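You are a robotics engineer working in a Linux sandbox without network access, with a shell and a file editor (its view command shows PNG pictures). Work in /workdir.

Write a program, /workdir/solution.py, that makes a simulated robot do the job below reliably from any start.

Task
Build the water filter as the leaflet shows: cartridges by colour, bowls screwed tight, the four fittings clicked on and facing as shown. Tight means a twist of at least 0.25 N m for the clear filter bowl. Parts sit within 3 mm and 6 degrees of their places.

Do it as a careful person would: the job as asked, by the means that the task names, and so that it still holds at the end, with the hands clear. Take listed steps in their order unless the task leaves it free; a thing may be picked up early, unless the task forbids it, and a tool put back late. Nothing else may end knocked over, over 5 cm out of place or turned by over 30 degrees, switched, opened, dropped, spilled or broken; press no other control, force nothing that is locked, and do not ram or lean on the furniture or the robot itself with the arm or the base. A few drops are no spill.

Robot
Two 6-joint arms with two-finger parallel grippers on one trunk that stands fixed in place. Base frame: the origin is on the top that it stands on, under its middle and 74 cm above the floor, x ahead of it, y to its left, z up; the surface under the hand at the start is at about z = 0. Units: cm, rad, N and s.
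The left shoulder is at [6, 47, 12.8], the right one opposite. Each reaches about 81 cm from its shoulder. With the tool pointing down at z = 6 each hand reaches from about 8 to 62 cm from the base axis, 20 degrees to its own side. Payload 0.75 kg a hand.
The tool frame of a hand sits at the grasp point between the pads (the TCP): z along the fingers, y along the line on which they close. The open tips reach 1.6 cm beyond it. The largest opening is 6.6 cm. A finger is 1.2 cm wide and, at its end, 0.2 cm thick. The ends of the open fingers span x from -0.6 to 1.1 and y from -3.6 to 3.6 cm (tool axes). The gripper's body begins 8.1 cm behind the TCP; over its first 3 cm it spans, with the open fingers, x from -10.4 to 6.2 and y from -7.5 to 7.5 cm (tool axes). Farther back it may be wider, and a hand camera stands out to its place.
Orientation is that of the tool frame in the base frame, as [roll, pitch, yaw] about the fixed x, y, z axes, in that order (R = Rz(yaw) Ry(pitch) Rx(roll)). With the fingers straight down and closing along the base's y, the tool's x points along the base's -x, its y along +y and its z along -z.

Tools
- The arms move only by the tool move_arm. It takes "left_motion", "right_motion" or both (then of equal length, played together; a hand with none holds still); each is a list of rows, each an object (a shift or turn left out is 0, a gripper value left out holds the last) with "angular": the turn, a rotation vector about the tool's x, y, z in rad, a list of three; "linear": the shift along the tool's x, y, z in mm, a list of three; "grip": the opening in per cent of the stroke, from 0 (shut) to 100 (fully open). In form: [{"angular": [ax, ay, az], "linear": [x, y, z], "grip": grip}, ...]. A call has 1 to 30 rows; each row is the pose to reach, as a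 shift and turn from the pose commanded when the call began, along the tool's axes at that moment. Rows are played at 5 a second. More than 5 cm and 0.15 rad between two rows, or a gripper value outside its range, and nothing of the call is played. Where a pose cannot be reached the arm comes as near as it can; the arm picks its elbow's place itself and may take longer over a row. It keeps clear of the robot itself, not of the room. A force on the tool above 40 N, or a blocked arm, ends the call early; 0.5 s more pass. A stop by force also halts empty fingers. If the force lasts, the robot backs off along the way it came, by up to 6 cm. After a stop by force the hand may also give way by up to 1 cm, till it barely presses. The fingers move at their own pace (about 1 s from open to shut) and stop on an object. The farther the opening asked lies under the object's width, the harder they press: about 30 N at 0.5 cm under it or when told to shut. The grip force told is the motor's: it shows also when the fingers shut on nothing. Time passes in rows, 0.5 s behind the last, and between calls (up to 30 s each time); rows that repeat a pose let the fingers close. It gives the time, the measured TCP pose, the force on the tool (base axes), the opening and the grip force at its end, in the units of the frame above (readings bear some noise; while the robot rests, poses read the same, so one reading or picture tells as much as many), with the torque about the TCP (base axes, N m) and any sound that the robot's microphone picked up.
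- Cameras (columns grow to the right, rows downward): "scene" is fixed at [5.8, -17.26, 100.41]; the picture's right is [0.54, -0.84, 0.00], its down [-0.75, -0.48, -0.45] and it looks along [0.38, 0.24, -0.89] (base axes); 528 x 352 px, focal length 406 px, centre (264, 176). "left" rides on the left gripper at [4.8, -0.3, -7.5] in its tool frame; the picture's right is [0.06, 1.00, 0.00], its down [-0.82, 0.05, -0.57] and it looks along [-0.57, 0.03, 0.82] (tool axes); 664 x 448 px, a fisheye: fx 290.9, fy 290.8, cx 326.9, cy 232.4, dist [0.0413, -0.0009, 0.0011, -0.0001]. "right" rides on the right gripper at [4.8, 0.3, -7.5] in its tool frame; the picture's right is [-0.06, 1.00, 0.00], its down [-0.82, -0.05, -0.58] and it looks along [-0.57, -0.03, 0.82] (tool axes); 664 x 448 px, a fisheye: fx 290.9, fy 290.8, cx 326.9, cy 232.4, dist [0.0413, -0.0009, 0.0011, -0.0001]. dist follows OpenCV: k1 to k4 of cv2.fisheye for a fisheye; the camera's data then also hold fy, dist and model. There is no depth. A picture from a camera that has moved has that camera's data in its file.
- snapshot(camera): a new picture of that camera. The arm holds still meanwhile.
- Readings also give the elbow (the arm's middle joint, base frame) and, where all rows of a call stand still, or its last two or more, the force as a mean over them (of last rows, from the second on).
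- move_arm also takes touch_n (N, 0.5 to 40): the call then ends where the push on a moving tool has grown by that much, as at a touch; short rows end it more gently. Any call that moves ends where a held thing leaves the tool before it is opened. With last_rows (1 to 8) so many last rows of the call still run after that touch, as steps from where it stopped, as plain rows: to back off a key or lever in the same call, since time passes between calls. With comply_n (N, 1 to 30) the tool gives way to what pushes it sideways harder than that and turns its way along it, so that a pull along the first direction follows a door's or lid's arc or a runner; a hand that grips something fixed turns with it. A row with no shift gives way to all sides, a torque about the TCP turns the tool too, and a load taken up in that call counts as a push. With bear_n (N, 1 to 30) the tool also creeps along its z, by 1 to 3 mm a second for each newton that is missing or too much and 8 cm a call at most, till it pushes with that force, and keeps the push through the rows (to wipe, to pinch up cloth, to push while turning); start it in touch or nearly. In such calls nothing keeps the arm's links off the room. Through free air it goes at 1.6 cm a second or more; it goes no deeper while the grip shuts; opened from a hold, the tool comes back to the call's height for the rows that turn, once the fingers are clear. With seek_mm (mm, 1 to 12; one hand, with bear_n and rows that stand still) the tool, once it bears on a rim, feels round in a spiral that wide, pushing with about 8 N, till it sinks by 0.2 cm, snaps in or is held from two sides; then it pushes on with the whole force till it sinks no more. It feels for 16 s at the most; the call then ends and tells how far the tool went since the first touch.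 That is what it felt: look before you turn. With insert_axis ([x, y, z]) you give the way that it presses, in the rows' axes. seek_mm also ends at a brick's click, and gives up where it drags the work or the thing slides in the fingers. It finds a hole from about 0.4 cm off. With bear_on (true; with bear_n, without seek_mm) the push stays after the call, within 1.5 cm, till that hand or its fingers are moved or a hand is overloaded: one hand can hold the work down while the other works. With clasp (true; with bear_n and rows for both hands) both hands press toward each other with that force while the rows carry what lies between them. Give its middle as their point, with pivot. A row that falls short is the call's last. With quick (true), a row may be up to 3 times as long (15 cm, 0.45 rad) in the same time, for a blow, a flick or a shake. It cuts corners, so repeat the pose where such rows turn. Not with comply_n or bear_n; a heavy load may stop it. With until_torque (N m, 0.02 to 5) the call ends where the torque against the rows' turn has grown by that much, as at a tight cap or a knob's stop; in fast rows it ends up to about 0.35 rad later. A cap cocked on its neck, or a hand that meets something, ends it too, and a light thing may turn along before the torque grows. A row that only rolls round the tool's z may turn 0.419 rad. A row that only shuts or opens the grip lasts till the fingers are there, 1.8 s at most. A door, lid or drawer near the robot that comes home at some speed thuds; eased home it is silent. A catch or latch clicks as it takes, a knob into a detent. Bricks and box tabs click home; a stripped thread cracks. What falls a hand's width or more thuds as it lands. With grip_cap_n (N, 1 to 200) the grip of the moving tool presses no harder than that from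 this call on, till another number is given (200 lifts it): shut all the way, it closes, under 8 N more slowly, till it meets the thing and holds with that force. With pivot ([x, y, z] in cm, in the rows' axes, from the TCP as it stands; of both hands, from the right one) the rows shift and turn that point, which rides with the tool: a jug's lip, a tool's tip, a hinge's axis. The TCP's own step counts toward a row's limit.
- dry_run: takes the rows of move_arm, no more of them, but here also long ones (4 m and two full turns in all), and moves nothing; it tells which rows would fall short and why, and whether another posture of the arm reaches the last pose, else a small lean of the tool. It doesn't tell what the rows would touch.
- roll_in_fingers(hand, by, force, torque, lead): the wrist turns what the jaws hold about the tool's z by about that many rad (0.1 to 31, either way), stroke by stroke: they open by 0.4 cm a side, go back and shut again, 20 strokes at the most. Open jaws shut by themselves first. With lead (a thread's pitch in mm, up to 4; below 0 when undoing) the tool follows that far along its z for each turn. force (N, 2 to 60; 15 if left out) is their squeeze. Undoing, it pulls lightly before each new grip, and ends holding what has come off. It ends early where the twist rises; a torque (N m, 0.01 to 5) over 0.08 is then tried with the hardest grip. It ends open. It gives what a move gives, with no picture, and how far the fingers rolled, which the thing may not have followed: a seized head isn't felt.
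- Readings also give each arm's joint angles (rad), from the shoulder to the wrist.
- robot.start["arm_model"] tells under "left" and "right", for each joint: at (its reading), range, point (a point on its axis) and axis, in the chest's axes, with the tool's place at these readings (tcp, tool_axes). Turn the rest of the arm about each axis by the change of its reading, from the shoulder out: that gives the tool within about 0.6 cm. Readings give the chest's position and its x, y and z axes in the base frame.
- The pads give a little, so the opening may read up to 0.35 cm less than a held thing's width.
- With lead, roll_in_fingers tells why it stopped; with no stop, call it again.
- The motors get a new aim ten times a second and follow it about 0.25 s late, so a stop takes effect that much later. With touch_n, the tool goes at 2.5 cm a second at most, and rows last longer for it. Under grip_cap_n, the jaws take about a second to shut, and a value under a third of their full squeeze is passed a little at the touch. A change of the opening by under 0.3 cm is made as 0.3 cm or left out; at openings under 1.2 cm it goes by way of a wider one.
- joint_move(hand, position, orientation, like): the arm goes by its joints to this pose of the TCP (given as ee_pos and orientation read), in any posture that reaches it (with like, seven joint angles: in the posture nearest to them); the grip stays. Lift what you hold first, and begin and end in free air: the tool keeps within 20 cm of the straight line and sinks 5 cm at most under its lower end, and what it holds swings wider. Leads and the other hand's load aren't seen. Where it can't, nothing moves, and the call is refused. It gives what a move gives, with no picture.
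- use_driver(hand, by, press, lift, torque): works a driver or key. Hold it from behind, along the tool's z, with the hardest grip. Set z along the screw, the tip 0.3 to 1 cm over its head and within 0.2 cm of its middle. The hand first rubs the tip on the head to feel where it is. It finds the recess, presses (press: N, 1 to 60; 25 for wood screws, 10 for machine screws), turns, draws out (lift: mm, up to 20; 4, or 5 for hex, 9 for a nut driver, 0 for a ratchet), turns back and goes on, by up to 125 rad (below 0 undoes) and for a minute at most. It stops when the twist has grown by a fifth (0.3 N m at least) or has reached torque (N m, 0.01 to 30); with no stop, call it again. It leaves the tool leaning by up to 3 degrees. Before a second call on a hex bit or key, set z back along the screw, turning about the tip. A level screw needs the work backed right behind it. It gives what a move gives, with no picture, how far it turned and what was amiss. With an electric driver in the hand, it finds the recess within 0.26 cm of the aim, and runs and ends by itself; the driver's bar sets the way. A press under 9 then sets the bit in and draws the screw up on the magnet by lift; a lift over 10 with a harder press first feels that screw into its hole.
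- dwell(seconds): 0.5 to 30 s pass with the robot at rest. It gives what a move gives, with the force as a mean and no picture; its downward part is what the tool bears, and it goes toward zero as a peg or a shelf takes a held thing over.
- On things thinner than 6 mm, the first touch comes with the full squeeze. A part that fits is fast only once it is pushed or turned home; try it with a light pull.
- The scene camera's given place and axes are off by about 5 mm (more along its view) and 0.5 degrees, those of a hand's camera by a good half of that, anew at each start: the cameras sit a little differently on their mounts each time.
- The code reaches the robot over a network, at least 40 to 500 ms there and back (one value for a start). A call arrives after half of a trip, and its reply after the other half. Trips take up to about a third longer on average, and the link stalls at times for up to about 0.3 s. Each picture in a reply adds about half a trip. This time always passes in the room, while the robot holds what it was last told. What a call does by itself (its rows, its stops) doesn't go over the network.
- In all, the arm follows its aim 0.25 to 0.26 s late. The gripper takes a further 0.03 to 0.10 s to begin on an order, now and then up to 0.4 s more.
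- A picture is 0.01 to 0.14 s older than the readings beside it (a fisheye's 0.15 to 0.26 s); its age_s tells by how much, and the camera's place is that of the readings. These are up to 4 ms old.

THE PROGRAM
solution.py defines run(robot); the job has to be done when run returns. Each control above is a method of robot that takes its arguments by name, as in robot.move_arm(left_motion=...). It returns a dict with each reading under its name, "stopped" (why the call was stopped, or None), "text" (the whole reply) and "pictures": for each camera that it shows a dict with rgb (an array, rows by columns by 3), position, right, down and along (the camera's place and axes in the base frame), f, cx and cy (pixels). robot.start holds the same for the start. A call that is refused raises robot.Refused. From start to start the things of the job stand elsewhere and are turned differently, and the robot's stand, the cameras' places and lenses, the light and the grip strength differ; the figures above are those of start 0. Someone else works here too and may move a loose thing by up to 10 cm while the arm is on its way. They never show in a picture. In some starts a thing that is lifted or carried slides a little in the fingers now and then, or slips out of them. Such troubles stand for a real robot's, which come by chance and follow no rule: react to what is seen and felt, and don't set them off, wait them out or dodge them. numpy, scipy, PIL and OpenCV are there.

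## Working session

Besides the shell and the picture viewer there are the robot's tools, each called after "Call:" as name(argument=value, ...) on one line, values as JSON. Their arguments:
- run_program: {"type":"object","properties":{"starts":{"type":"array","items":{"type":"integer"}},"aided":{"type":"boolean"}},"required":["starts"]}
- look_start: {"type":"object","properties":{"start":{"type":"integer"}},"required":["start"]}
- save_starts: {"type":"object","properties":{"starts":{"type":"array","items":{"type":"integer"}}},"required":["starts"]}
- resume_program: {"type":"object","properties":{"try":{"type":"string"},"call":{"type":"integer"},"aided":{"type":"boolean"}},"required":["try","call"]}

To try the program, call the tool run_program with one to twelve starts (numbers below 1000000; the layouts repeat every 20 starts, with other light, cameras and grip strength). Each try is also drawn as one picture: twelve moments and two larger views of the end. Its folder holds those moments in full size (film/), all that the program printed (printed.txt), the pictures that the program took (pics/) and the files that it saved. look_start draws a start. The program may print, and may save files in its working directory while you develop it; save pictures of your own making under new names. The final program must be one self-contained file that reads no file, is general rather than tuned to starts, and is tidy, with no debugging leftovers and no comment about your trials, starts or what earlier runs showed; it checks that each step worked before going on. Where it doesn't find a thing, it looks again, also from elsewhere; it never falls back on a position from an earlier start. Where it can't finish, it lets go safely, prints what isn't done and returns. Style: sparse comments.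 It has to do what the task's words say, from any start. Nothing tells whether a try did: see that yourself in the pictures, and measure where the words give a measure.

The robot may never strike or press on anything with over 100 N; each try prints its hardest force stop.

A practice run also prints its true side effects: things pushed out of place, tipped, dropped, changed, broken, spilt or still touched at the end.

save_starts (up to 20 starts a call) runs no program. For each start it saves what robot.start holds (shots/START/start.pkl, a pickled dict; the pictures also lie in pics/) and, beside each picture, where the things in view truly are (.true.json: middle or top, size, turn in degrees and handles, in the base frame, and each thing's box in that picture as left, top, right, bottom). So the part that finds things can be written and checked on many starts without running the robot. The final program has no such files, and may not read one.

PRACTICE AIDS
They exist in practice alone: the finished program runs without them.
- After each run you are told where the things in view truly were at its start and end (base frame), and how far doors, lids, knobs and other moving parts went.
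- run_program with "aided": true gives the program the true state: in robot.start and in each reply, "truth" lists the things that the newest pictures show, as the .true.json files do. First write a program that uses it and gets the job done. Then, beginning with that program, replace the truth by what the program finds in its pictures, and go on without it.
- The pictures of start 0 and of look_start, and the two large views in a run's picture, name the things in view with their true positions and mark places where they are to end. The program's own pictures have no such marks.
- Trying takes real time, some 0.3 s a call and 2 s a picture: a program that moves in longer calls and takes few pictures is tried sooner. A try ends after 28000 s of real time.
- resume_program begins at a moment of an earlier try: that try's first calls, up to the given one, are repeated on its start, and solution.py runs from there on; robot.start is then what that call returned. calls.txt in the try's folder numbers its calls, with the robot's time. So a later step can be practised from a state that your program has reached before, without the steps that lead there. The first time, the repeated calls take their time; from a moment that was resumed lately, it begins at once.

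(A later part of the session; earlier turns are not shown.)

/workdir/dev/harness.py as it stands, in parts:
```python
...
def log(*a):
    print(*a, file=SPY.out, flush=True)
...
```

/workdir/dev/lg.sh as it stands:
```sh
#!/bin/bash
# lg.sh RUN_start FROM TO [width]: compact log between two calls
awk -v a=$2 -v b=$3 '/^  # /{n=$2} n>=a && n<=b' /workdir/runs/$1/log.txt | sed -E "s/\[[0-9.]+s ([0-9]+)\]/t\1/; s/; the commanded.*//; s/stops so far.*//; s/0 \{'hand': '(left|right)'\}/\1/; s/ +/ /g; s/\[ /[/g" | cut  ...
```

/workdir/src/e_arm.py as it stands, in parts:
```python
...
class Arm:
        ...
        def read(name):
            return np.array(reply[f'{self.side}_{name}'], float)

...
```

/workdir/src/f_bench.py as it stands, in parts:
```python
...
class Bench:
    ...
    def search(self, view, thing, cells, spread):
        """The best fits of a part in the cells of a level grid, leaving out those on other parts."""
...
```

```bash
cd /workdir; for s in 8 16 18; do echo == $s; grep -n '!!' runs/031_start$s/log.txt | cut -c1-150; done; dev/lg.sh 031_start16 44 100 190 | grep -v 'fit .* base\|snapshot' | head -90
```

```text
== 8
333:!! 87 align: Trouble the seal ring would not line up
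478:!! 155 align: Trouble the seal ring would not line up
559:!! 190 travel: Trouble the seal ring left the fingers
== 16
327:!! 87 align: Trouble the seal ring would not line up
== 18
327:!! 88 align: Trouble the seal ring would not line up
 # 44 t103 move_arm 22 [17.86, 15.71, 4.87] F [0.0, 4.5, -1.9] T [-0.16, 0.13, -0.18] o 1.84 0.1 
44 travel (left [19.16 17.67 4.78]t140h0) -> None
 fit 45 seal ring 0.99 239 |x|=0.8 [0.74 0.11 0.16 0.01 0. -0.04]
 # 46 t104 joint_move left [18.58, 15.69, 4.93] F [-1.7, -3.7, -4.8] T [0.15, -0.13, 0.24] o 1.84 0.1 
 # 47 t105 joint_move left [18.6, 15.66, 4.96] F [0.6, -0.9, -1.9] T [-0.01, 0.17, -0.05] o 1.84 0.1 
47 settle ([19.78 17.76 4.8 ]t140h0 0.20) -> True
 # 48 t107 move_arm 6 [18.52, 15.71, 3.44] F [-0.3, -2.8, -1.1] T [0.04, -0.05, 0.04] o 1.84 0.1 
 fit 49 seal ring 1.00 201 |x|=0.4 [-0.18 -0.06 -0.16 0.22 -0.09 -0.14]
49 settle ([19.75 17.75 3.45]t140h-0 0.20) -> True
 # 50 t108 joint_move left [18.54, 15.74, 3.08] F [-1.2, -2.0, 3.5] T [0.12, -0.15, 0.2] o 1.84 0.0 
 # 51 t108 joint_move left [18.43, 15.77, 2.92] F [1.2, -3.1, -0.2] T [-0.02, -0.03, -0.05] o 1.84 0.2 
 # 52 t109 joint_move left [18.4, 15.8, 2.9] F [-1.2, 0.4, -0.8] T [0.06, -0.13, 0.06] o 1.84 0.0 
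52 settle ([19.75 17.75 3. ]t140h-0 0.08 [0. 0. 1.]) -> True
 # 53 t112 move_arm 3 {'grip_cap_n': 10} [18.41, 15.72, 2.92] F [-0.6, -1.6, -1.3] T [-0.01, 0.11, -0.01] o 0.51 9.3 
 # 54 t114 move_arm 7 [18.53, 15.7, 5.56] F [0.2, -0.4, -2.1] T [-0.03, -0.03, 0.01] o 0.51 9.6 
 fit 55 seal ring 1.00 146 |x|=1.0 [0.29 0.6 -0.5 0.47 -0.02 -0.23]
 held [19.88 15. 4.29]t2h-0 hold [0.54 -2.58 1.09] lean 39.8 truth ('red seal ring', [20.4, 15.4, 4.6], -94.0, 1)
55 pick (seal ring[20.13 15.13 1.7 ]t0h-0 <4.5 left g0 lean 40 side -0 hand h-39 l40 goal [2.4 -8.6 2.6]t0h-40>) -> None
 # 56 t116 move_arm 6 [18.57, 15.64, 8.97] F [-1.0, -4.5, 0.3] T [0.17, -0.06, 0.2] o 0.51 9.2 
 # 57 t121 move_arm 25 [35.71, -11.06, 7.63] F [3.6, -8.5, -0.7] T [0.05, 0.1, 0.04] o 0.51 9.7 
57 travel (left [37.14 -9.74 7.57]t140h-39) -> None
 fit 58 seal ring 1.00 150 |x|=0.5 [-0.04 0.24 -0.06 0.17 0.01 0.34]
 held [35.68 -11.63 6. ]t0h-40 hold [0.55 -2.56 1.06] lean 39.8 truth ('red seal ring', [36.2, -11.3, 6.3], -133.0, 1)
58 offset (left [2.4 -8.6 2.6]t0h-40) -> [-0.06 0.25 2.4 ]
 # 59 t122 joint_move left [35.73, -11.3, 7.35] F [-3.1, 13.7, 3.0] T [-0.08, 0.09, -0.04] o 0.51 9.4 
 # 60 t123 joint_move left [35.71, -11.31, 7.36] F [2.8, -4.1, 5.7] T [-0.28, 0.05, -0.16] o 0.51 9.0 
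 # 61 t124 joint_move left [35.71, -11.31, 7.36] F [-0.4, 2.3, 5.2] T [-0.32, -0.02, -0.14] o 0.51 9.8 
 # 62 t125 joint_move left [35.71, -11.31, 7.36] F [1.2, -4.8, 6.6] T [-0.01, 0.17, 0.1] o 0.51 9.4 
 # 63 t126 joint_move left [35.71, -11.3, 7.37] F [1.1, -1.1, -0.4] T [-0.15, 0.04, -0.08] o 0.51 9.6 
63 settle ([37.12 -9.73 6.75]t140h-38 0.05 [0.55 -2.56 1.06]) -> False
 fit 64 seal ring 0.97 147 |x|=0.4 [-0.08 -0. 0.06 0.21 -0.02 0.26]
 held [35.82 -11.88 5.76]t1h-40 hold [0.55 -2.56 1.06] lean 39.8 truth ('red seal ring', [36.3, -11.5, 6.0], -133.0, 1)
64 offset (left [2.4 -8.6 2.6]t0h-40) -> [0.09 0.01 2.16]
 # 65 t127 joint_move left [35.72, -11.21, 7.38] F [-4.2, 11.8, 3.3] T [-0.26, -0.01, -0.15] o 0.51 9.8 
 # 66 t127 joint_move left [35.71, -11.22, 7.38] F [1.6, 0.7, 6.3] T [-0.19, 0.06, -0.06] o 0.51 9.0 
 # 67 t128 joint_move left [35.7, -11.23, 7.38] F [-0.9, 6.5, 7.0] T [-0.19, 0.08, -0.07] o 0.51 9.3 
 # 68 t129 joint_move left [35.72, -11.22, 7.38] F [-3.1, 9.3, 7.9] T [-0.07, -0.03, -0.03] o 0.51 9.8 
 # 69 t130 joint_move left [35.73, -11.15, 7.32] F [1.8, -3.1, 0.2] T [0.11, 0.1, 0.14] o 0.51 10.3 
69 settle ([37.09 -9.73 6.75]t140h-38 0.05 [0.55 -2.56 1.06]) -> False
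 fit 70 seal ring 0.95 143 |x|=0.2 [-0.04 0.03 0.05 0.15 -0.01 0.18]
 held [35.81 -11.74 5.72]t0h-40 hold [0.55 -2.56 1.06] lean 39.7 truth ('red seal ring', [36.3, -11.4, 5.9], -132.0, 0)
70 offset (left [2.4 -8.6 2.6]t0h-40) -> [0.09 0.16 2.12]
 # 71 t131 joint_move left [35.78, -11.13, 7.21] F [-2.0, 5.6, 2.4] T [0.12, 0.11, 0.04] o 0.51 9.5 
 # 72 t132 joint_move left [35.78, -11.14, 6.98] F [-0.7, 4.3, 6.8] T [0.2, -0.05, 0.1] o 0.51 9.3 
 # 73 t132 joint_move left [35.7, -11.09, 6.97] F [5.0, -8.8, -3.1] T [-0.18, -0.09, -0.14] o 0.51 9.7 
 # 74 t133 joint_move left [35.6, -11.04, 6.99] F [4.4, -3.2, -3.8] T [-0.15, -0.09, -0.15] o 0.51 9.2 
 # 75 t134 joint_move left [35.61, -11.04, 7.01] F [2.3, -4.5, -0.1] T [-0.18, 0.04, -0.08] o 0.51 9.2 
75 settle ([37.07 -9.73 6.75]t140h-37 0.05 [0.55 -2.56 1.06]) -> False
 fit 76 seal ring 0.99 150 |x|=0.2 [-0.05 -0.03 0.02 0.03 0.01 0.24]
 held [35.72 -11.62 5.39]t0h-39 hold [0.56 -2.56 1.06] lean 39.8 truth ('red seal ring', [36.2, -11.3, 5.6], -131.0, 0)
76 offset (left [2.4 -8.6 2.6]t0h-40) -> [-0.01 0.29 1.79]
 # 77 t135 joint_move left [35.64, -11.05, 6.99] F [-5.9, 18.9, 3.4] T [-0.1, 0.0, -0.13] o 0.51 9.4 
 # 78 t136 joint_move left [35.64, -11.06, 7.0] F [0.4, -1.9, 4.4] T [0.4, 0.01, 0.16] o 0.51 9.5 
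 # 79 t136 joint_move left [35.68, -11.1, 7.0] F [4.7, -12.8, -3.2] T [0.28, -0.05, 0.12] o 0.51 10.0 
 # 80 t137 joint_move left [35.75, -11.11, 7.04] F [-2.0, 11.1, -2.0] T [-0.18, -0.12, -0.15] o 0.51 9.6 
 # 81 t138 joint_move left [35.77, -11.13, 7.02] F [3.2, -7.9, 1.3] T [0.24, 0.04, 0.15] o 0.51 9.5 
81 settle ([37.07 -9.72 6.75]t140h-37 0.05 [0.56 -2.56 1.06]) -> False
 fit 82 seal ring 1.00 152 |x|=0.3 [-0.06 0.01 0.06 0.14 -0.01 0.22]
 held [35.91 -11.74 5.46]t0h-40 hold [0.56 -2.56 1.07] lean 39.7 truth ('red seal ring', [36.4, -11.4, 5.7], -131.0, 0)
82 offset (left [2.4 -8.6 2.6]t0h-40) -> [0.16 0.16 1.86]
 # 83 t139 joint_move left [35.73, -11.11, 6.98] F [-3.3, 17.2, 3.3] T [-0.17, 0.02, -0.17] o 0.51 8.8 
 # 84 t140 joint_move left [35.75, -11.15, 7.01] F [2.4, 0.4, 0.8] T [0.26, 0.07, 0.2] o 0.51 9.0 
 # 85 t141 joint_move left [35.74, -11.16, 7.0] F [7.4, -12.6, -2.1] T [0.32, -0.11, 0.13] o 0.51 9.4 
 # 86 t141 joint_move left [35.74, -11.13, 7.13] F [-2.9, 13.4, -3.1] T [-0.12, -0.18, -0.15] o 0.51 9.1 
 # 87 t142 joint_move left [35.78, -11.15, 7.17] F [2.5, -6.0, 0.6] T [0.29, -0.08, 0.13] o 0.51 9.6 
87 settle ([37.07 -9.71 6.75]t140h-37 0.05 [0.56 -2.56 1.07]) -> False
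!! 87 align: Trouble the seal ring would not line up
 # 88 t144 move_arm 5 [35.57, -11.36, 9.07] F [-1.3, 2.2, -0.8] T [0.13, -0.05, 0.03] o 0.51 9.6 
 # 89 t150 move_arm 25 [18.61, 15.62, 8.42] F [0.0, 3.6, -2.6] T [-0.13, 0.13, -0.22] o 0.51 9.5 
89 travel (left [19.77 17.66 8.4 ]t140h3) -> None
 fit 90 seal ring 0.99 149 |x|=0.3 [-0. -0.21 0.11 -0.13 -0.04 -0.01]
 held [19.7 14.96 6.93]t0h-1 hold [0.56 -2.57 1.11] lean 39.5 truth ('red seal ring', [20.3, 15.4, 7.2], -92.0, 0)
 # 91 t150 joint_move left [18.85, 15.74, 8.55] F [-1.5, -8.8, -1.6] T [0.02, 0.02, 0.1] o 0.51 9.8 
 # 92 t151 joint_move left [18.92, 15.75, 8.59] F [-1.5, -9.3, -2.7] T [0.18, -0.09, 0.19] o 0.51 9.5 
 # 93 t152 joint_move left [18.99, 15.69, 8.65] F [0.1, -3.5, 2.7] T [0.02, 0.07, 0.07] o 0.51 9.7 
 # 94 t153 joint_move left [18.86, 15.62, 8.63] F [0.8, -1.6, -0.1] T [0.1, -0.12, -0.01] o 0.51 9.2 
94 settle ([19.81 17.69 8.43]t140h2 0.08 [0.56 -2.57 1.11]) -> True
 # 95 t155 move_arm 6 [18.64, 15.89, 4.3] F [0.2, 3.2, -3.0] T [-0.1, 0.04, -0.13] o 0.51 9.0 
 fit 96 seal ring 1.00 150 |x|=0.0 [0. 0.01 -0.01 -0.02 -0.01 0.03]
 held [19.96 15.23 3.04]t0h-0 hold [0.56 -2.57 1.11] lean 39.5 truth ('red seal ring', [20.6, 15.6, 3.3], -92.0, 0)
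 # 97 t156 joint_move left [18.73, 15.82, 4.51] F [-0.6, 0.8, -5.9] T [0.0, 0.05, 0.1] o 0.51 9.7 
 # 98 t156 joint_move left [18.67, 15.74, 4.51] F [0.3, -0.8, 0.1] T [0.15, -0.2, 0.15] o 0.51 9.4 
98 settle ([19.81 17.69 4.52]t140h2 0.08 [0.56 -2.57 1.11]) -> True
 # 99 t158 move_arm 6 [18.62, 15.65, 3.22] F [-0.6, -6.0, -2.6] T [0.08, -0.13, 0.15] o 0.51 9.5 
 # 100 t161 move_arm 13 [18.54, 15.72, 2.78] F [1.0, 2.6, -2.2] T [-0.15, 0.17, -0.23] o 0.51 9.2 
100 press ([19.81 17.69 2.92]t140h2 3) -> True
```

```bash
cd /workdir; grep -n '!!\|PLACE\|=====\|refind\|detour' runs/031_start11/log.txt | tail -32 | cut -c1-230
```

```text
1723:===== inlet elbow [-4.41 11.6   2.6 ]
1724:688 PLACE inlet elbow[25.92  5.38  1.01]t0h2 <0.5 left g11 lean 5 side -0 hand h1 l5 goal [-4.41 11.6   2.6 ]t0h-0>
1813:===== lever [-4.41 -4.3   2.6 ]
1814:723 PLACE lever[ 27.64 -12.14   1.  ]t0h1 <0.1 right g5 lean 5 side 0 hand h1 l5 goal [-4.41 -4.3   2.6 ]t0h-0>
1908:===== spout [ -4.41 -11.6    2.6 ]
1909:762 PLACE spout[ 30.7  -23.96   1.16]t6h-1 <10.0 right g12 lean 5 side 180 hand h-179 l5 goal [ -4.41 -11.6    2.6 ]t0h-0>
1930:!! 774 pick: Trouble the spout left the fingers
1995:788 refind (spout[ 31.07 -25.84   3.04]t101h98 ([ 34.67 -14.09   3.6 ]t0h1)) -> None
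1996:788 detour (spout[ 31.07 -25.84   3.04]t101h98 [ -4.41 -11.6    2.6 ]t0h-0) -> <13.8 right g13 lean 100 side 90 hand h-9 l10 goal [ -5.03 -19.25   0.98]t90h170>
2009:!! 794 pick: Trouble the spout is not where it was
2024:800 refind (spout[ 31.58 -25.7    2.61]t100h95 ([ 34.68 -14.09   3.6 ]t0h1)) -> None
2025:800 detour (spout[ 31.58 -25.7    2.61]t100h95 [ -4.41 -11.6    2.6 ]t0h-0) -> <13.8 right g13 lean 100 side 90 hand h-9 l10 goal [ -5.03 -19.75   0.98]t90h170>
2046:!! 812 pick: Trouble the spout left the fingers
2062:819 refind (spout[ 32.36 -24.27   4.63]t100h100 ([ 34.68 -14.09   3.6 ]t0h1)) -> None
2063:819 detour (spout[ 32.36 -24.27   4.63]t100h100 [ -4.41 -11.6    2.6 ]t0h-0) -> <13.9 right g13 lean 100 side 90 hand h-9 l10 goal [ -5.03 -19.75   0.98]t90h170>
2074:!! 823 pick: Trouble the spout is not where it was
2089:829 refind (spout[ 31.61 -24.65   4.26]t99h101 ([ 34.69 -14.07   3.6 ]t0h1)) -> None
2090:829 detour (spout[ 31.61 -24.65   4.26]t99h101 [ -4.41 -11.6    2.6 ]t0h-0) -> <13.9 right g13 lean 100 side 90 hand h-9 l10 goal [ -5.03 -19.75   0.98]t90h170>
2103:!! 835 pick: Trouble the spout is not where it was
2118:841 refind (spout[ 31.67 -24.81   3.98]t99h101 ([ 34.69 -14.06   3.6 ]t0h1)) -> None
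2119:841 detour (spout[ 31.67 -24.81   3.98]t99h101 [ -4.41 -11.6    2.6 ]t0h-0) -> <13.9 right g13 lean 100 side 90 hand h-9 l10 goal [ -5.03 -19.75   0.98]t90h170>
2137:!! 850 pick: Trouble the fingers missed the spout
2168:856 refind (spout[ 31.73 -24.96   2.16]t93h122 ([ 34.69 -14.05   3.6 ]t0h1)) -> None
2169:856 detour (spout[ 31.73 -24.96   2.16]t93h122 [ -4.41 -11.6    2.6 ]t0h-0) -> <13.3 right g13 lean 90 side 90 hand h-9 l0 goal [ -5.03 -19.75   0.98]t90h170>
2175:!! 858 pick: Trouble the spout is not where it was
2190:864 refind (spout[ 31.73 -24.99   2.14]t93h119 ([ 34.69 -14.05   3.6 ]t0h1)) -> None
2191:864 detour (spout[ 31.73 -24.99   2.14]t93h119 [ -4.41 -11.6    2.6 ]t0h-0) -> <13.3 right g13 lean 90 side 90 hand h-9 l0 goal [ -5.03 -19.75   0.98]t90h170>
2197:!! 866 pick: Trouble the spout is not where it was
2212:872 refind (spout[ 31.72 -25.01   2.09]t93h119 ([ 34.7  -14.05   3.6 ]t0h1)) -> None
2213:872 detour (spout[ 31.72 -25.01   2.09]t93h119 [ -4.41 -11.6    2.6 ]t0h-0) -> <13.3 right g13 lean 90 side 90 hand h-9 l0 goal [ -5.03 -19.75   0.98]t90h170>
2267:896 PLACE spout[ 34.29 -22.2    2.17]t93h82 <24.5 right g13 lean 45 side 90 hand h91 l45 goal [ -4.41 -11.6    2.6 ]t0h-0>
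2435:957 PLACE spout[ 34.62 -14.2    3.44]t2h6 <9.7 right g12 lean 10 side 180 hand h-179 l10 goal [ -4.41 -11.6    2.6 ]t0h-0>
```

```bash
cd /workdir; for s in 8 9 10 11 12 13 14 15 16 17 18 19; do echo -n "$s: "; grep -c 'settle.*True' runs/031_start$s/log.txt | tr '\n' ' '; grep 'settle.*False' runs/031_start$s/log.txt | awk '{printf "%s ", $1}'; echo; done; grep -h 'REVIEW' runs/031_start*/log.txt | awk '{print $3,$4}' | sed 's/\[.*//' | sort | uniq -c; grep -c push_ring runs/031_start*/log.txt | tr '\n' ' '; grep -h "out of reach" runs/031_start*/log.txt | sed -E 's/.*\(row [0-9]+: ([^;]*);.*/\1/' | cut -c1-100 | sort | uniq -c;  grep -c "out of reach" runs/031_start*/log.txt | tr '\n' ' '
```

```text
8: 102 63 69 75 81 87 131 137 143 149 155 246 623 
9: 93 89 106 111 
10: 98 
11: 125 133 478 
12: 91 134 379 
13: 101 61 67 73 110 161 172 
14: 96 
15: 92 199 
16: 93 63 69 75 81 87 122 133 139 186 
17: 91 64 70 260 
18: 96 64 70 76 82 88 245 
19: 94 141 464 
     12 black cartridge
     72 bowl 
     36 end plug
     23 gauge 
     12 green cartridge
     24 inlet elbow
     25 lever 
     45 seal ring
     23 spout 
     12 yellow cartridge
runs/031_start10/log.txt:3 runs/031_start11/log.txt:0 runs/031_start12/log.txt:2 runs/031_start13/log.txt:1 runs/031_start14/log.txt:0 runs/031_start15/log.txt:2 runs/031_start16/log.txt:1 runs/031_start17/log.txt:0 runs/031_start18/log.txt:0 runs/031_start19/log.txt:1 runs/031_start8/log.txt:0 runs/031_start9/log.txt:0      18 the arm would meet the robot's body
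runs/031_start10/log.txt:0 runs/031_start11/log.txt:0 runs/031_start12/log.txt:0 runs/031_start13/log.txt:0 runs/031_start14/log.txt:0 runs/031_start15/log.txt:0 runs/031_start16/log.txt:0 runs/031_start17/log.txt:0 runs/031_start18/log.txt:0 runs/031_start19/log.txt:0 runs/031_start8/log.txt:0 runs/031_start9/log.txt:18 
```

```bash
cd /workdir; dev/lg.sh 031_start11 769 790 200 | grep -v 'fit .* base' | grep -v '0.00 0 |x|' | head -70; python3 dev/show.py 031_start11 768 786 788 792 800 856 -s 0.8 -c 3
```

```text
 # 769 t1729 move_arm 17 [29.94, -23.51, 6.02] F [0.2, -0.6, -1.5] T [-0.14, 0.04, -0.02] o 2.7 0.0 
 # 770 t1729 snapshot right 197
 fit 770 spout 0.89 179 |x|=1.2 [0.08 -0.15 0.09 1.13 -0.26 0.31]
770 settle ([29.66 -24.22 5.67]t169h178 0.20) -> True
 # 771 t1731 joint_move right [30.03, -23.46, 5.62] F [-0.1, 2.3, 4.9] T [-0.25, 0.2, -0.08] o 2.7 0.0 
 # 772 t1732 joint_move right [29.98, -23.44, 5.54] F [-3.1, -1.4, -3.8] T [0.25, -0.22, 0.08] o 2.7 0.1 
772 settle ([29.66 -24.22 5.22]t169h178 0.08 [0. 0. 1.]) -> True
 # 773 t1734 move_arm 3 {'grip_cap_n': 200} [30.04, -23.46, 5.57] F [2.9, 2.8, 0.1] T [-0.18, 0.28, -0.09] o 0.87 33.0 
 # 774 t1737 move_arm 7 [30.02, -23.59, 8.04] F [2.4, 1.6, 0.9] T [-0.11, 0.05, -0.01] o 0.0 25.9 stopped in row 6 (right hand): the held thing left the tool
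!! 774 pick: Trouble the spout left the fingers
 # 775 t1739 move_arm 3 {'grip_cap_n': 200} [30.01, -23.61, 8.02] F [0.6, 2.7, 1.1] T [-0.14, 0.05, 0.02] o 1.2 0.1 
 # 776 t1742 move_arm 10 [30.16, -23.69, 17.57] F [3.2, 3.3, 1.6] T [-0.14, 0.18, -0.03] o 1.2 0.0 
776 free_hands () -> None
 # 777 t1743 joint_move right [30.12, -23.66, 17.56] F [1.0, 2.0, -1.9] T [0.01, -0.1, 0.02] o 1.2 0.1 
 # 778 t1750 move_arm 30 [28.58, -23.94, 17.68] F [6.2, 6.5, 2.7] T [-0.25, 0.18, 0.04] o 6.6 0.0 
 # 779 t1755 move_arm 17 [27.95, -23.78, 17.67] F [1.7, 1.1, 0.2] T [0.05, 0.04, -0.02] o 6.6 0.2 
779 travel (right [27.44 -24.26 17.5 ]t180h-0) -> None
 # 780 t1755 snapshot right 198
 fit 780 spout 0.38 44 |x|=3.9 [-3.42 -1.43 0.1 -0.1 -0.1 1.29]
 fit 780 spout 0.33 32 |x|=1.2 [-0.03 0.52 0.09 0.06 0.01 1.05]
 fit 780 spout 0.34 45 |x|=0.6 [0.08 -0.13 -0.04 0.4 0.22 0.43]
 fit 780 spout 0.43 9 |x|=1.9 [1.34 -1.19 -0.16 0.08 0.06 0.69]
 fit 780 spout 0.25 30 |x|=1.0 [-0.33 -0.65 -0.23 0.01 0.09 0.67]
 fit 780 spout 0.42 50 |x|=1.6 [-0.07 0.67 0.11 0.39 -0.07 1.44]
 fit 780 spout 0.24 28 |x|=0.5 [-0.33 -0.25 0.02 -0.11 -0.02 -0.3 ]
 fit 780 spout 0.24 8 |x|=0.5 [-0.31 0.13 -0.09 -0.01 -0.01 0.29]
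 fit 780 spout 0.41 49 |x|=1.6 [-0.55 -0.4 0.07 0.4 -0.09 1.44]
 fit 780 spout 0.56 46 |x|=0.3 [-0.08 0.09 0.08 -0.26 -0.13 0.1 ]
 fit 780 spout 0.61 52 |x|=0.5 [-0.24 -0.05 0.3 0.17 -0.18 0.11]
 fit 780 spout 0.88 29 |x|=0.9 [0.35 0.01 0.26 -0.2 -0.45 0.68]
 fit 780 spout 0.86 25 |x|=1.6 [1.18 0.35 0.74 0.06 0.59 0.08]
 fit 780 spout 0.47 47 |x|=0.4 [-0.26 -0.16 0.08 0.14 -0.08 0.13]
 fit 780 spout 0.44 7 |x|=0.4 [-0.07 0.36 0.08 -0.06 -0.03 0.12]
 fit 780 spout 0.55 6 |x|=0.2 [-0.06 0.13 -0.01 0.01 -0. 0.07]
 fit 780 spout 0.52 24 |x|=0.2 [-0.06 0.1 0.03 -0.01 -0.03 -0.1 ]
 # 781 t1764 move_arm 18 [35.5, -13.75, 17.6] F [1.8, 2.7, -0.1] T [-0.23, 0.1, 0.01] o 6.6 0.0 
781 travel (right [35.11 -14.26 17.5 ]t180h60) -> None
 # 782 t1764 snapshot right 199
 fit 782 spout 0.39 19 |x|=0.9 [0.38 0.74 0.1 -0.11 0.13 0.11]
 # 783 t1769 move_arm 18 [19.38, -21.41, 17.66] F [-0.2, 0.1, -2.2] T [0.2, -0.01, 0.0] o 6.6 0.0 
783 travel (right [19.1 -22.02 17.5 ]t180h0) -> None
 # 784 t1769 snapshot right 200
 fit 784 spout 0.34 47 |x|=2.3 [-0.75 0.74 0.19 1.51 1.27 -0.23]
 # 785 t1774 move_arm 16 [28.04, -23.9, 17.55] F [-0.6, -0.9, -2.5] T [0.15, -0.25, 0.07] o 6.6 0.0 
785 travel (right [27.44 -24.26 17.5 ]t180h50) -> None
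 # 786 t1774 snapshot right 201
 fit 786 spout 0.33 24 |x|=4.5 [-1.04 -4.18 -0.14 1.42 0.09 0.04]
 fit 786 spout 0.40 68 |x|=2.8 [-1.72 -0.86 -0.31 0.94 1.06 -1.36]
 fit 786 spout 0.44 57 |x|=4.1 [3.23 1.95 1.64 -0.13 0.26 -0.18]
 fit 786 spout 0.38 42 |x|=0.8 [-0.63 -0.26 -0.08 -0.13 0.12 -0.39]
 fit 786 spout 0.55 12 |x|=0.5 [0.37 -0.23 -0.13 0. 0.02 0.18]
 fit 786 spout 0.34 52 |x|=0.2 [0.09 -0.03 -0.1 -0.01 -0. 0.11]
 fit 786 spout 0.36 40 |x|=0.3 [0.24 0.17 -0. 0.09 -0.04 -0.09]
 fit 786 spout 0.37 44 |x|=3.7 [-1.43 -0.64 -0.22 -0.09 -0.03 3.3 ]
 fit 786 spout 0.23 18 |x|=0.7 [0.16 -0.62 0.01 -0.05 -0.03 -0.37]
 fit 786 spout 0.71 87 |x|=3.5 [2.69 1.48 -0.33 0.55 -1.59 -0.29]
 fit 786 spout 0.69 94 |x|=0.5 [-0.09 -0.26 -0.24 0.02 -0.18 -0.35]
 fit 786 spout 0.53 46 |x|=1.0 [0.18 0.07 -0.05 0.16 0.41 -0.83]
 fit 786 spout 0.68 15 |x|=1.0 [0.37 -0.06 0.06 0.17 0.04 -0.96]
 fit 786 spout 0.61 54 |x|=2.6 [-0.93 1.64 1.04 1.44 0. 0.4 ]
 fit 786 spout 0.64 44 |x|=0.7 [-0.19 0.06 -0.48 -0.37 -0.03 0.14]
 fit 786 spout 0.58 79 |x|=0.9 [-0.06 0.2 -0.48 0.56 -0.36 0.15]
 fit 786 spout 0.66 92 |x|=1.8 [-0.09 1.73 -0.28 0.09 -0.17 -0.36]
 # 787 t1783 move_arm 18 [25.63, -25.64, 17.65] F [2.8, 3.7, 2.0] T [-0.11, 0.01, 0.01] o 6.6 0.0 
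787 travel (right [25.15 -26.25 17.5 ]t180h-10) -> None
 # 788 t1783 snapshot right 202
 fit 788 spout 0.51 70 |x|=0.6 [0.56 0.21 0.1 -0.15 0.03 0.12]
788 refind (spout[31.07 -25.84 3.04]t101h98 ([34.67 -14.09 3.6 ]t0h1)) -> None
788 detour (spout[31.07 -25.84 3.04]t101h98 [-4.41 -11.6 2.6 ]t0h-0) -> <13.8 right g13 lean 100 side 90 hand h-9 l10 goal [-5.03 -19.25 0.98]t90h170>
 # 789 t1788 move_arm 13 [27.88, -27.14, 6.8] F [-1.1, -2.6, -2.6] T [0.19, -0.11, 0.04] o 2.7 0.1 
```

View /workdir/v/a.png

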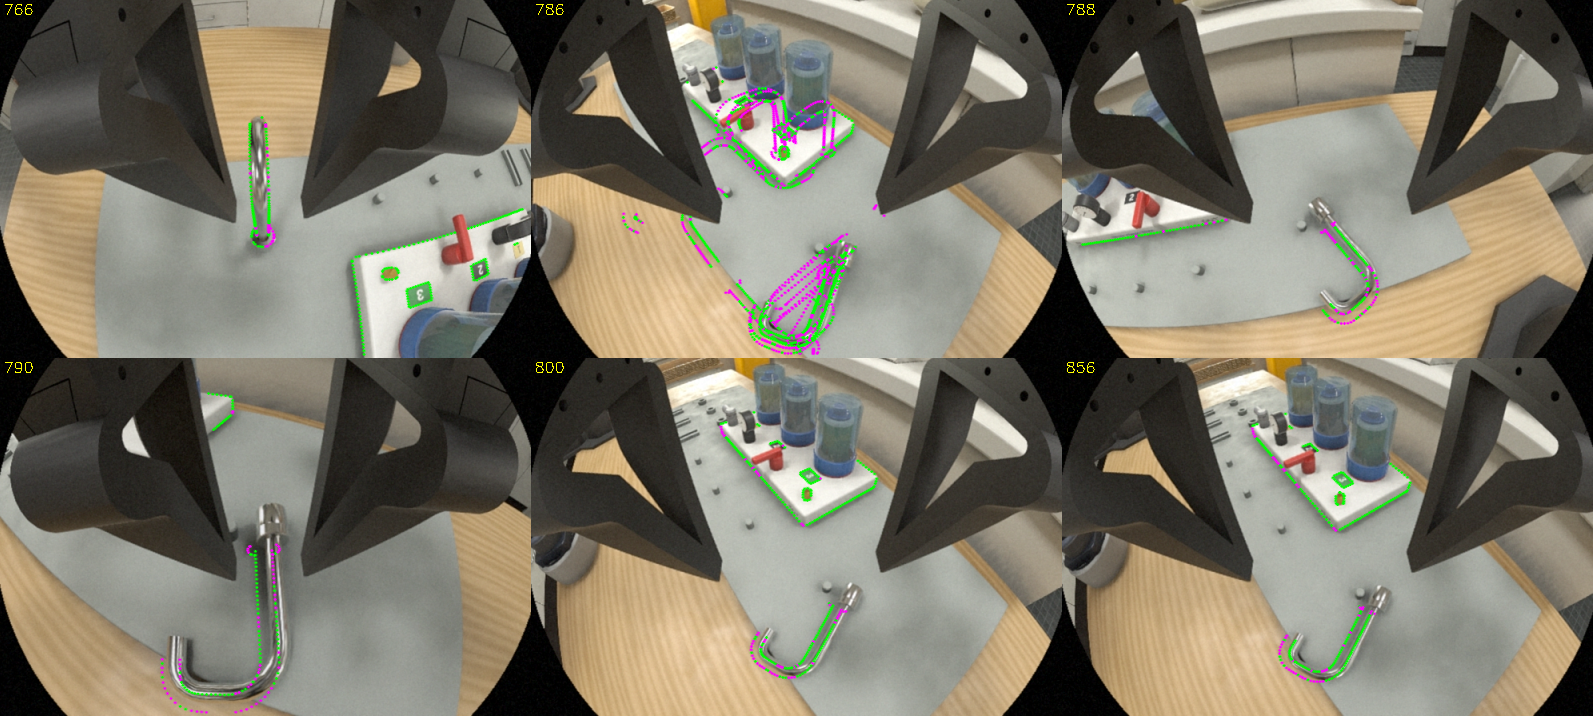

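```bash
cd /workdir; dev/lg.sh 031_start11 896 997 220 | grep -v 'fit .* base\|joint_move\|snapshot\|settle' | cut -c1-200 | tail -95
```

```text
 fit 943 spout 0.69 71 |x|=0.9 [-0.11 0.72 0.14 -0.36 0.04 -0.45]
 fit 943 spout 0.70 73 |x|=0.2 [0.02 0.22 -0.01 0.01 -0.01 -0.03]
 held [34.29 -14.01 5.61]t1h1 hold [-2.74 0.14 4.27] lean 43.3 truth None
943 offset (right [-4.21 -11.6 2.6 ]t0h-0) -> [-0.59 0.04 2.01]
 fit 947 spout 0.67 72 |x|=0.1 [-0.01 -0.06 0.06 -0.08 -0.01 0.04]
 fit 947 spout 0.65 70 |x|=0.1 [0.01 0.01 -0.02 0.01 0.01 -0.05]
 held [34.89 -14.01 5.63]t0h1 hold [-2.75 0.14 4.29] lean 43.4 truth None
947 offset (right [-4.21 -11.6 2.6 ]t0h-0) -> [0.02 0.03 2.03]
950 align (right [-4.21 -11.6 2.6 ]t0h-0 1.80 0.05) -> None
 # 951 t2111 move_arm 7 [34.98, -12.48, 9.1] F [-6.6, -10.5, -4.1] T [0.27, -0.05, 0.14] o 0.87 33.0 
951 offset (right [-4.41 -11.6 2.6 ]t0h-0) -> [-0.02 -0.02 0.66]
 fit 952 spout 0.67 72 |x|=0.3 [0.04 -0.29 -0.12 -0.02 -0.05 0.04]
 fit 952 spout 0.58 63 |x|=0.1 [0.01 -0.1 -0.06 0.01 -0.02 0.01]
 held [34.64 -14.02 4.32]t1h1 hold [-2.76 0.11 4.25] lean 43.6 truth None
952 offset (right [-4.41 -11.6 2.6 ]t0h-0) -> [-0.02 0.03 0.72]
 # 953 t2115 move_arm 13 [35.0, -12.48, 8.73] F [1.7, 5.1, 3.4] T [0.06, 0.33, -0.16] o 0.87 32.4 
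953 press ([34.8 -13.13 8.58]t136h94 3) -> True
 fit 954 spout 0.69 77 |x|=0.1 [-0.01 0.1 -0.01 -0.01 0.02 -0.08]
 fit 954 spout 0.69 74 |x|=0.1 [-0.01 0.07 0.02 -0.05 0.01 -0.04]
 held [34.64 -14.04 3.92]t1h1 hold [-2.76 0.12 4.25] lean 43.5 truth None
954 offset (right [-4.41 -11.6 2.6 ]t0h-0) -> [-0.03 0.01 0.32]
954 offset (right [-4.41 -11.6 2.6 ]t0h-0) -> [-0.03 0.01 0.32]
954 insert (right [-4.41 -11.6 2.6 ]t0h-0) -> None
 # 955 t2118 move_arm 3 {'grip_cap_n': 200} [35.09, -12.4, 8.69] F [3.2, 6.6, 1.3] T [-0.26, 0.18, -0.14] o 2.48 0.1 
955 release (right) -> spout[34.64 -14.04 3.92]t1h1
 fit 956 spout 0.48 79 |x|=2.2 [-0.49 -0.92 -0.57 -1.34 -0.21 1.19]
 # 957 t2123 move_arm 16 [35.22, -12.42, 17.06] F [0.0, -1.7, -0.8] T [-0.02, -0.01, 0.02] o 2.48 0.2 
957 REVIEW spout [-0.05 -0.14 -0.16] tilt 2.4 yaw 5.5 truth None base [38.88 -2.39 0.98] [('water filter base', [39.5, -2.5, 3.3], -89.0, 0)]
957 advance (spout[34.62 -14.2 3.44]t2h6 [-4.41 -11.6 2.6 ]t0h-0) -> False
957 PLACE spout[34.62 -14.2 3.44]t2h6 <9.7 right g12 lean 10 side 180 hand h-179 l10 goal [-4.41 -11.6 2.6 ]t0h-0>
 # 958 t2125 move_arm 5 [33.69, -15.04, 17.8] F [-2.7, -3.6, -2.6] T [0.28, -0.1, 0.13] o 2.77 0.0 
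 # 959 t2132 move_arm 28 [34.63, -13.51, 17.15] F [-2.5, -4.3, -3.4] T [0.19, -0.08, 0.06] o 2.77 0.0 
959 travel (right [34.25 -14.08 16.94]t170h-174) -> None
 fit 960 spout 0.50 89 |x|=0.7 [-0.03 -0.19 0.05 0.4 0.11 0.55]
 # 961 t2138 move_arm 18 [34.54, -13.45, 8.08] F [-1.5, -1.1, -3.5] T [0.22, -0.19, 0.06] o 2.77 0.1 
 fit 962 spout 0.56 109 |x|=1.5 [-0.13 0.09 1.46 -0.41 -0.14 0. ]
 # 965 t2143 move_arm 3 {'grip_cap_n': 200} [34.45, -13.32, 8.06] F [0.4, 1.4, -0.2] T [-0.01, 0.03, 0.0] o 0.87 33.1 
 # 966 t2145 move_arm 7 [34.5, -13.41, 10.49] F [-0.4, -2.2, -3.9] T [0.3, -0.11, 0.05] o 0.87 33.7 
 fit 967 spout 0.75 27 |x|=0.3 [-0.1 -0.26 -0.06 0.03 0. -0. ]
 held [34.48 -14.27 6.06]t2h7 hold [-0.39 -0.01 4.15] lean 9.9 truth None
967 pick (spout[34.56 -14.32 3.61]t2h7 <9.7 right g12 lean 10 side 180 hand h-179 l10 goal [-4.41 -11.6 2.6 ]t0h-0>) -> None
 # 968 t2148 move_arm 5 [34.61, -13.39, 10.5] F [-1.9, -2.4, -3.5] T [0.09, -0.11, 0.06] o 0.87 33.1 
968 travel (right [34.34 -14.09 10.36]t170h-179) -> None
 fit 969 spout 0.67 24 |x|=0.2 [0. -0.18 -0.04 0.02 0. 0. ]
 fit 969 spout 0.73 24 |x|=0.1 [0.01 -0.13 -0.08 0.02 0.01 0. ]
 held [34.55 -14.16 6.09]t1h1 hold [-0.39 -0.02 4.15] lean 9.9 truth None
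969 offset (right [-4.41 -11.6 2.6 ]t0h-0) -> [-0.13 -0.09 2.49]
 fit 973 spout 0.58 21 |x|=0.1 [0. -0.05 -0.02 0.01 0. -0. ]
 fit 973 spout 0.64 21 |x|=0.1 [0.01 -0.05 -0.06 0.01 0.01 -0. ]
 held [34.59 -14.03 5.39]t0h1 hold [-0.39 -0.02 4.15] lean 9.9 truth None
973 offset (right [-4.41 -11.6 2.6 ]t0h-0) -> [-0.09 0.04 1.79]
975 align (right [-4.41 -11.6 2.6 ]t0h-0 1.80 0.05) -> None
 # 976 t2159 move_arm 7 [34.62, -13.3, 8.85] F [0.4, 0.8, -0.8] T [-0.13, 0.03, -0.04] o 0.87 33.2 
976 offset (right [-4.41 -11.6 2.6 ]t0h-0) -> [-0.05 0.02 0.79]
 fit 977 spout 1.00 33 |x|=0.9 [0.04 -0.84 -0.06 0.11 0. -0. ]
 held [34.59 -14.02 4.41]t0h1 hold [-0.38 -0.05 4.14] lean 9.9 truth None
977 offset (right [-4.41 -11.6 2.6 ]t0h-0) -> [-0.09 0.06 0.81]
 # 978 t2163 move_arm 13 [34.59, -13.29, 8.0] F [-0.4, -1.2, -0.9] T [0.31, -0.02, 0.03] o 0.87 33.5 
978 press ([34.34 -14.13 7.75]t170h-179 3) -> True
 fit 979 spout 1.00 33 |x|=0.5 [0.11 0.47 0.04 -0.06 0. 0. ]
 held [34.62 -14.07 3.57]t0h1 hold [-0.35 -0.03 4.15] lean 9.9 truth None
979 offset (right [-4.41 -11.6 2.6 ]t0h-0) -> [-0.07 0.01 -0.03]
979 offset (right [-4.41 -11.6 2.6 ]t0h-0) -> [-0.07 0.01 -0.03]
979 insert (right [-4.41 -11.6 2.6 ]t0h-0) -> None
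 # 980 t2166 move_arm 3 {'grip_cap_n': 200} [34.65, -13.33, 8.03] F [0.3, 0.4, -2.9] T [0.16, -0.16, 0.02] o 2.48 0.0 
980 release (right) -> spout[34.62 -14.07 3.57]t0h1
 fit 981 spout 0.72 140 |x|=1.7 [-1.26 -0.04 1.13 0.21 0. 0.05]
 # 982 t2172 move_arm 19 [34.78, -13.39, 17.91] F [0.3, 0.9, -0.4] T [-0.09, 0.01, 0.01] o 2.48 0.0 
982 REVIEW spout [-0.2 0.04 0.35] tilt 0.4 yaw 0.2 truth None base [38.9 -2.4 0.99] [('water filter base', [39.5, -2.5, 3.3], -89.0, 0)]
982 advance (spout[34.49 -14.03 3.95]t0h1 [-4.41 -11.6 2.6 ]t0h-0) -> False
 # 983 t2174 move_arm 5 [34.55, -13.42, 17.77] F [-0.8, -0.5, -2.4] T [0.03, -0.11, 0.03] o 2.77 0.0 
983 travel (right [34.11 -14.08 17.53]t175h-179) -> None
 # 985 t2179 move_arm 18 [34.51, -13.38, 8.77] F [-0.1, -0.2, -1.9] T [0.05, -0.11, 0.06] o 2.77 0.0 
 # 987 t2182 move_arm 3 {'grip_cap_n': 200} [34.5, -13.35, 8.79] F [-0.5, 0.2, -1.0] T [0.06, -0.1, 0.05] o 1.17 0.0 
987 touch (spout[34.49 -14.03 3.95]t0h1 [-4.41 -11.6 5.15] 1.15) -> (right fn)
 # 988 t2186 move_arm 13 [34.49, -13.48, 7.51] F [-2.4, -3.9, -2.5] T [0.32, -0.17, 0.06] o 1.19 0.2 heard: snap
988 press ([34.11 -14.09 7.37]t175h-179 14) -> True
 # 989 t2188 move_arm 7 [34.48, -13.41, 8.83] F [-0.2, -0.1, -1.0] T [0.07, 0.03, -0.01] o 1.17 0.1 
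 # 990 t2190 move_arm 3 {'grip_cap_n': 200} [34.47, -13.39, 8.84] F [-0.4, 0.7, -0.9] T [-0.1, -0.02, -0.04] o 2.77 0.2 
 fit 991 spout 0.82 165 |x|=1.8 [0.65 -0.01 1.57 -0. -0.43 -0.03]
 # 992 t2196 move_arm 17 [34.59, -13.48, 17.88] F [1.4, 0.6, 0.2] T [0.11, -0.03, 0.03] o 2.77 0.1 
992 REVIEW spout [0.17 -0.01 0.52] tilt 0.7 yaw -0.1 truth None base [38.9 -2.4 1. ] [('water filter base', [39.5, -2.5, 3.3], -89.0, 0)]
992 push_home (spout[34.87 -14.08 4.12]t1h1 [-4.41 -11.6 2.6 ]t0h-0) -> None
992 advance (spout[34.87 -14.08 4.12]t1h1 [-4.41 -11.6 2.6 ]t0h-0) -> False
SKIP 992 spout its pin the spout could not be fitted
992 free_hands () -> None
 # 993 t2197 move_arm 4 [34.64, -13.48, 18.85] F [4.4, 6.1, 3.0] T [-0.12, 0.13, -0.02] o 2.77 0.1 
 # 994 t2204 move_arm 30 [27.1, -30.6, 23.61] F [6.3, 6.2, 2.7] T [0.14, -0.29, 0.0] o 2.77 0.1 
 # 995 t2208 move_arm 13 [24.77, -35.86, 25.02] F [1.5, 0.8, -1.7] T [0.04, 0.0, -0.02] o 2.77 0.1 
995 travel (right [24. -36. 25.]t180h20) -> None
TRUTH [('water filter base', [39.5, -2.5, 3.3], -89.0, 0), ('red seal ring', [41.8, 6.1, 3.8], -91.0, 0), ('yellow filter cartridge', [41.7, 6.2, 7.5], -103.0, 0), ('blue end plug', [41.7, 6.2, 11.6],
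CHECKPOINT end 996 clock 2208.1
996 free_hands () -> None
TRUTH [('water filter base', [39.5, -2.5, 3.3], -89.0, 0), ('red seal ring', [41.8, 6.1, 3.8], -91.0, 0), ('yellow filter cartridge', [41.7, 6.2, 7.5], -103.0, 0), ('blue end plug', [41.7, 6.2, 11.6],
calls 997 pics 265 real 4523
```

```bash
cd /workdir; cat > dev/final.py <<'E'
"""final.py RUN: end errors of the fittings from the logs' truth, with the program's own last review"""
import sys,glob,re,numpy as np
for r in sys.argv[1:]:
  for d in sorted(glob.glob(f'/workdir/runs/{int(r):03d}_*'),key=lambda s:int(s.split('start')[1])):
    L=open(d+'/log.txt').read().split('\n'); T=[l for l in L if l.startswith('TRUTH')]
    if not T: continue
    T=eval(T[-1][6:]); b=next((t for t in T if 'base' in t[0]),None)
    if not b: continue
    out=[]
    for name,z in (('gauge',6.3),('elbow',5.2),('lever',5.1),('spout',9.2)):
        t=next((t for t in T if name in t[0]),None); rev=[re.search(r'yaw (\S+)',l).group(1) for l in L if 'REVIEW' in l and name in l.split('[')[0]]
        out.append(f'{name} '+(f'{(t[2]-b[2]+180)%360-180:+.0f} dz{t[1][2]-z:+.1f}' if t else '?')+' ('+' '.join(rev)+')')
    print(d.split('/')[-1],' | '.join(out))
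E
python3 dev/final.py 31; python3 dev/show.py 031_start11 956 960 967 981 991 984 -s 0.8 -c 3
```

```text
031_start8 gauge +1 dz+0.0 (0.4 0.4) | elbow +0 dz+0.0 (-0.3 0.1) | lever +0 dz+0.0 (-0.3 -0.3) | spout ? (0.2 2.6)
031_start9 gauge +0 dz+0.0 (-0.0 -0.2) | elbow -1 dz+0.0 (-1.1 -0.1) | lever +0 dz+0.0 (0.1 0.2) | spout ? (-2.7 -0.9)
031_start10 gauge +0 dz+0.0 (-0.2 -0.2) | elbow -1 dz+0.0 (-0.2 -0.1) | lever -3 dz+0.0 (0.2 -2.9) | spout ? (-0.3 -4.1)
031_start11 gauge +0 dz+0.0 (-0.1 -0.3) | elbow +0 dz+0.0 (-1.0 -0.1) | lever +0 dz+0.0 (-0.3 -0.5) | spout ? (5.5 0.2 -0.1)
031_start12 gauge +1 dz+0.0 (0.4 0.3) | elbow -1 dz+0.0 (-1.8 -1.7) | lever +0 dz+0.0 (-0.6 -0.5) | spout ? (1.6)
031_start13 gauge +0 dz+0.0 (-0.1 -0.2) | elbow +0 dz+0.0 (1.1 0.0) | lever -1 dz+0.0 (-4.0 -0.8 -0.6) | spout ? (-0.1 -5.2)
031_start14 gauge +0 dz+0.0 (0.1 -0.2) | elbow -1 dz+0.0 (-1.7 -1.3) | lever +1 dz+0.0 (0.2 -0.1) | spout ? (-0.2 1.3)
031_start15 gauge -1 dz+0.0 (0.1 -0.3) | elbow -1 dz+0.0 (-0.1 -0.3) | lever -1 dz+0.0 (-0.4 -0.4) | spout ? (-2.6 -0.3)
031_start16 gauge +1 dz+0.0 (0.6) | elbow +1 dz+0.0 (-1.1 -0.1) | lever +1 dz+0.0 (0.5 0.4) | spout ? (-1.4 -0.8)
031_start17 gauge +1 dz+0.0 (-0.1 0.2) | elbow +0 dz+0.0 (-0.4 0.3) | lever +0 dz+0.0 (-0.5 -0.6) | spout ? (-0.8 0.8)
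031_start18 gauge -1 dz+0.0 (0.0 -0.4) | elbow -1 dz+0.0 (-0.4 -0.7) | lever +1 dz+0.0 (1.6 1.4) | spout ? (-0.6 -3.2)
031_start19 gauge -4 dz+0.0 (-3.4 -3.7) | elbow +0 dz+0.0 (-0.7 -0.4) | lever +1 dz+0.0 (1.2 0.9) | spout ? (0.1)
```

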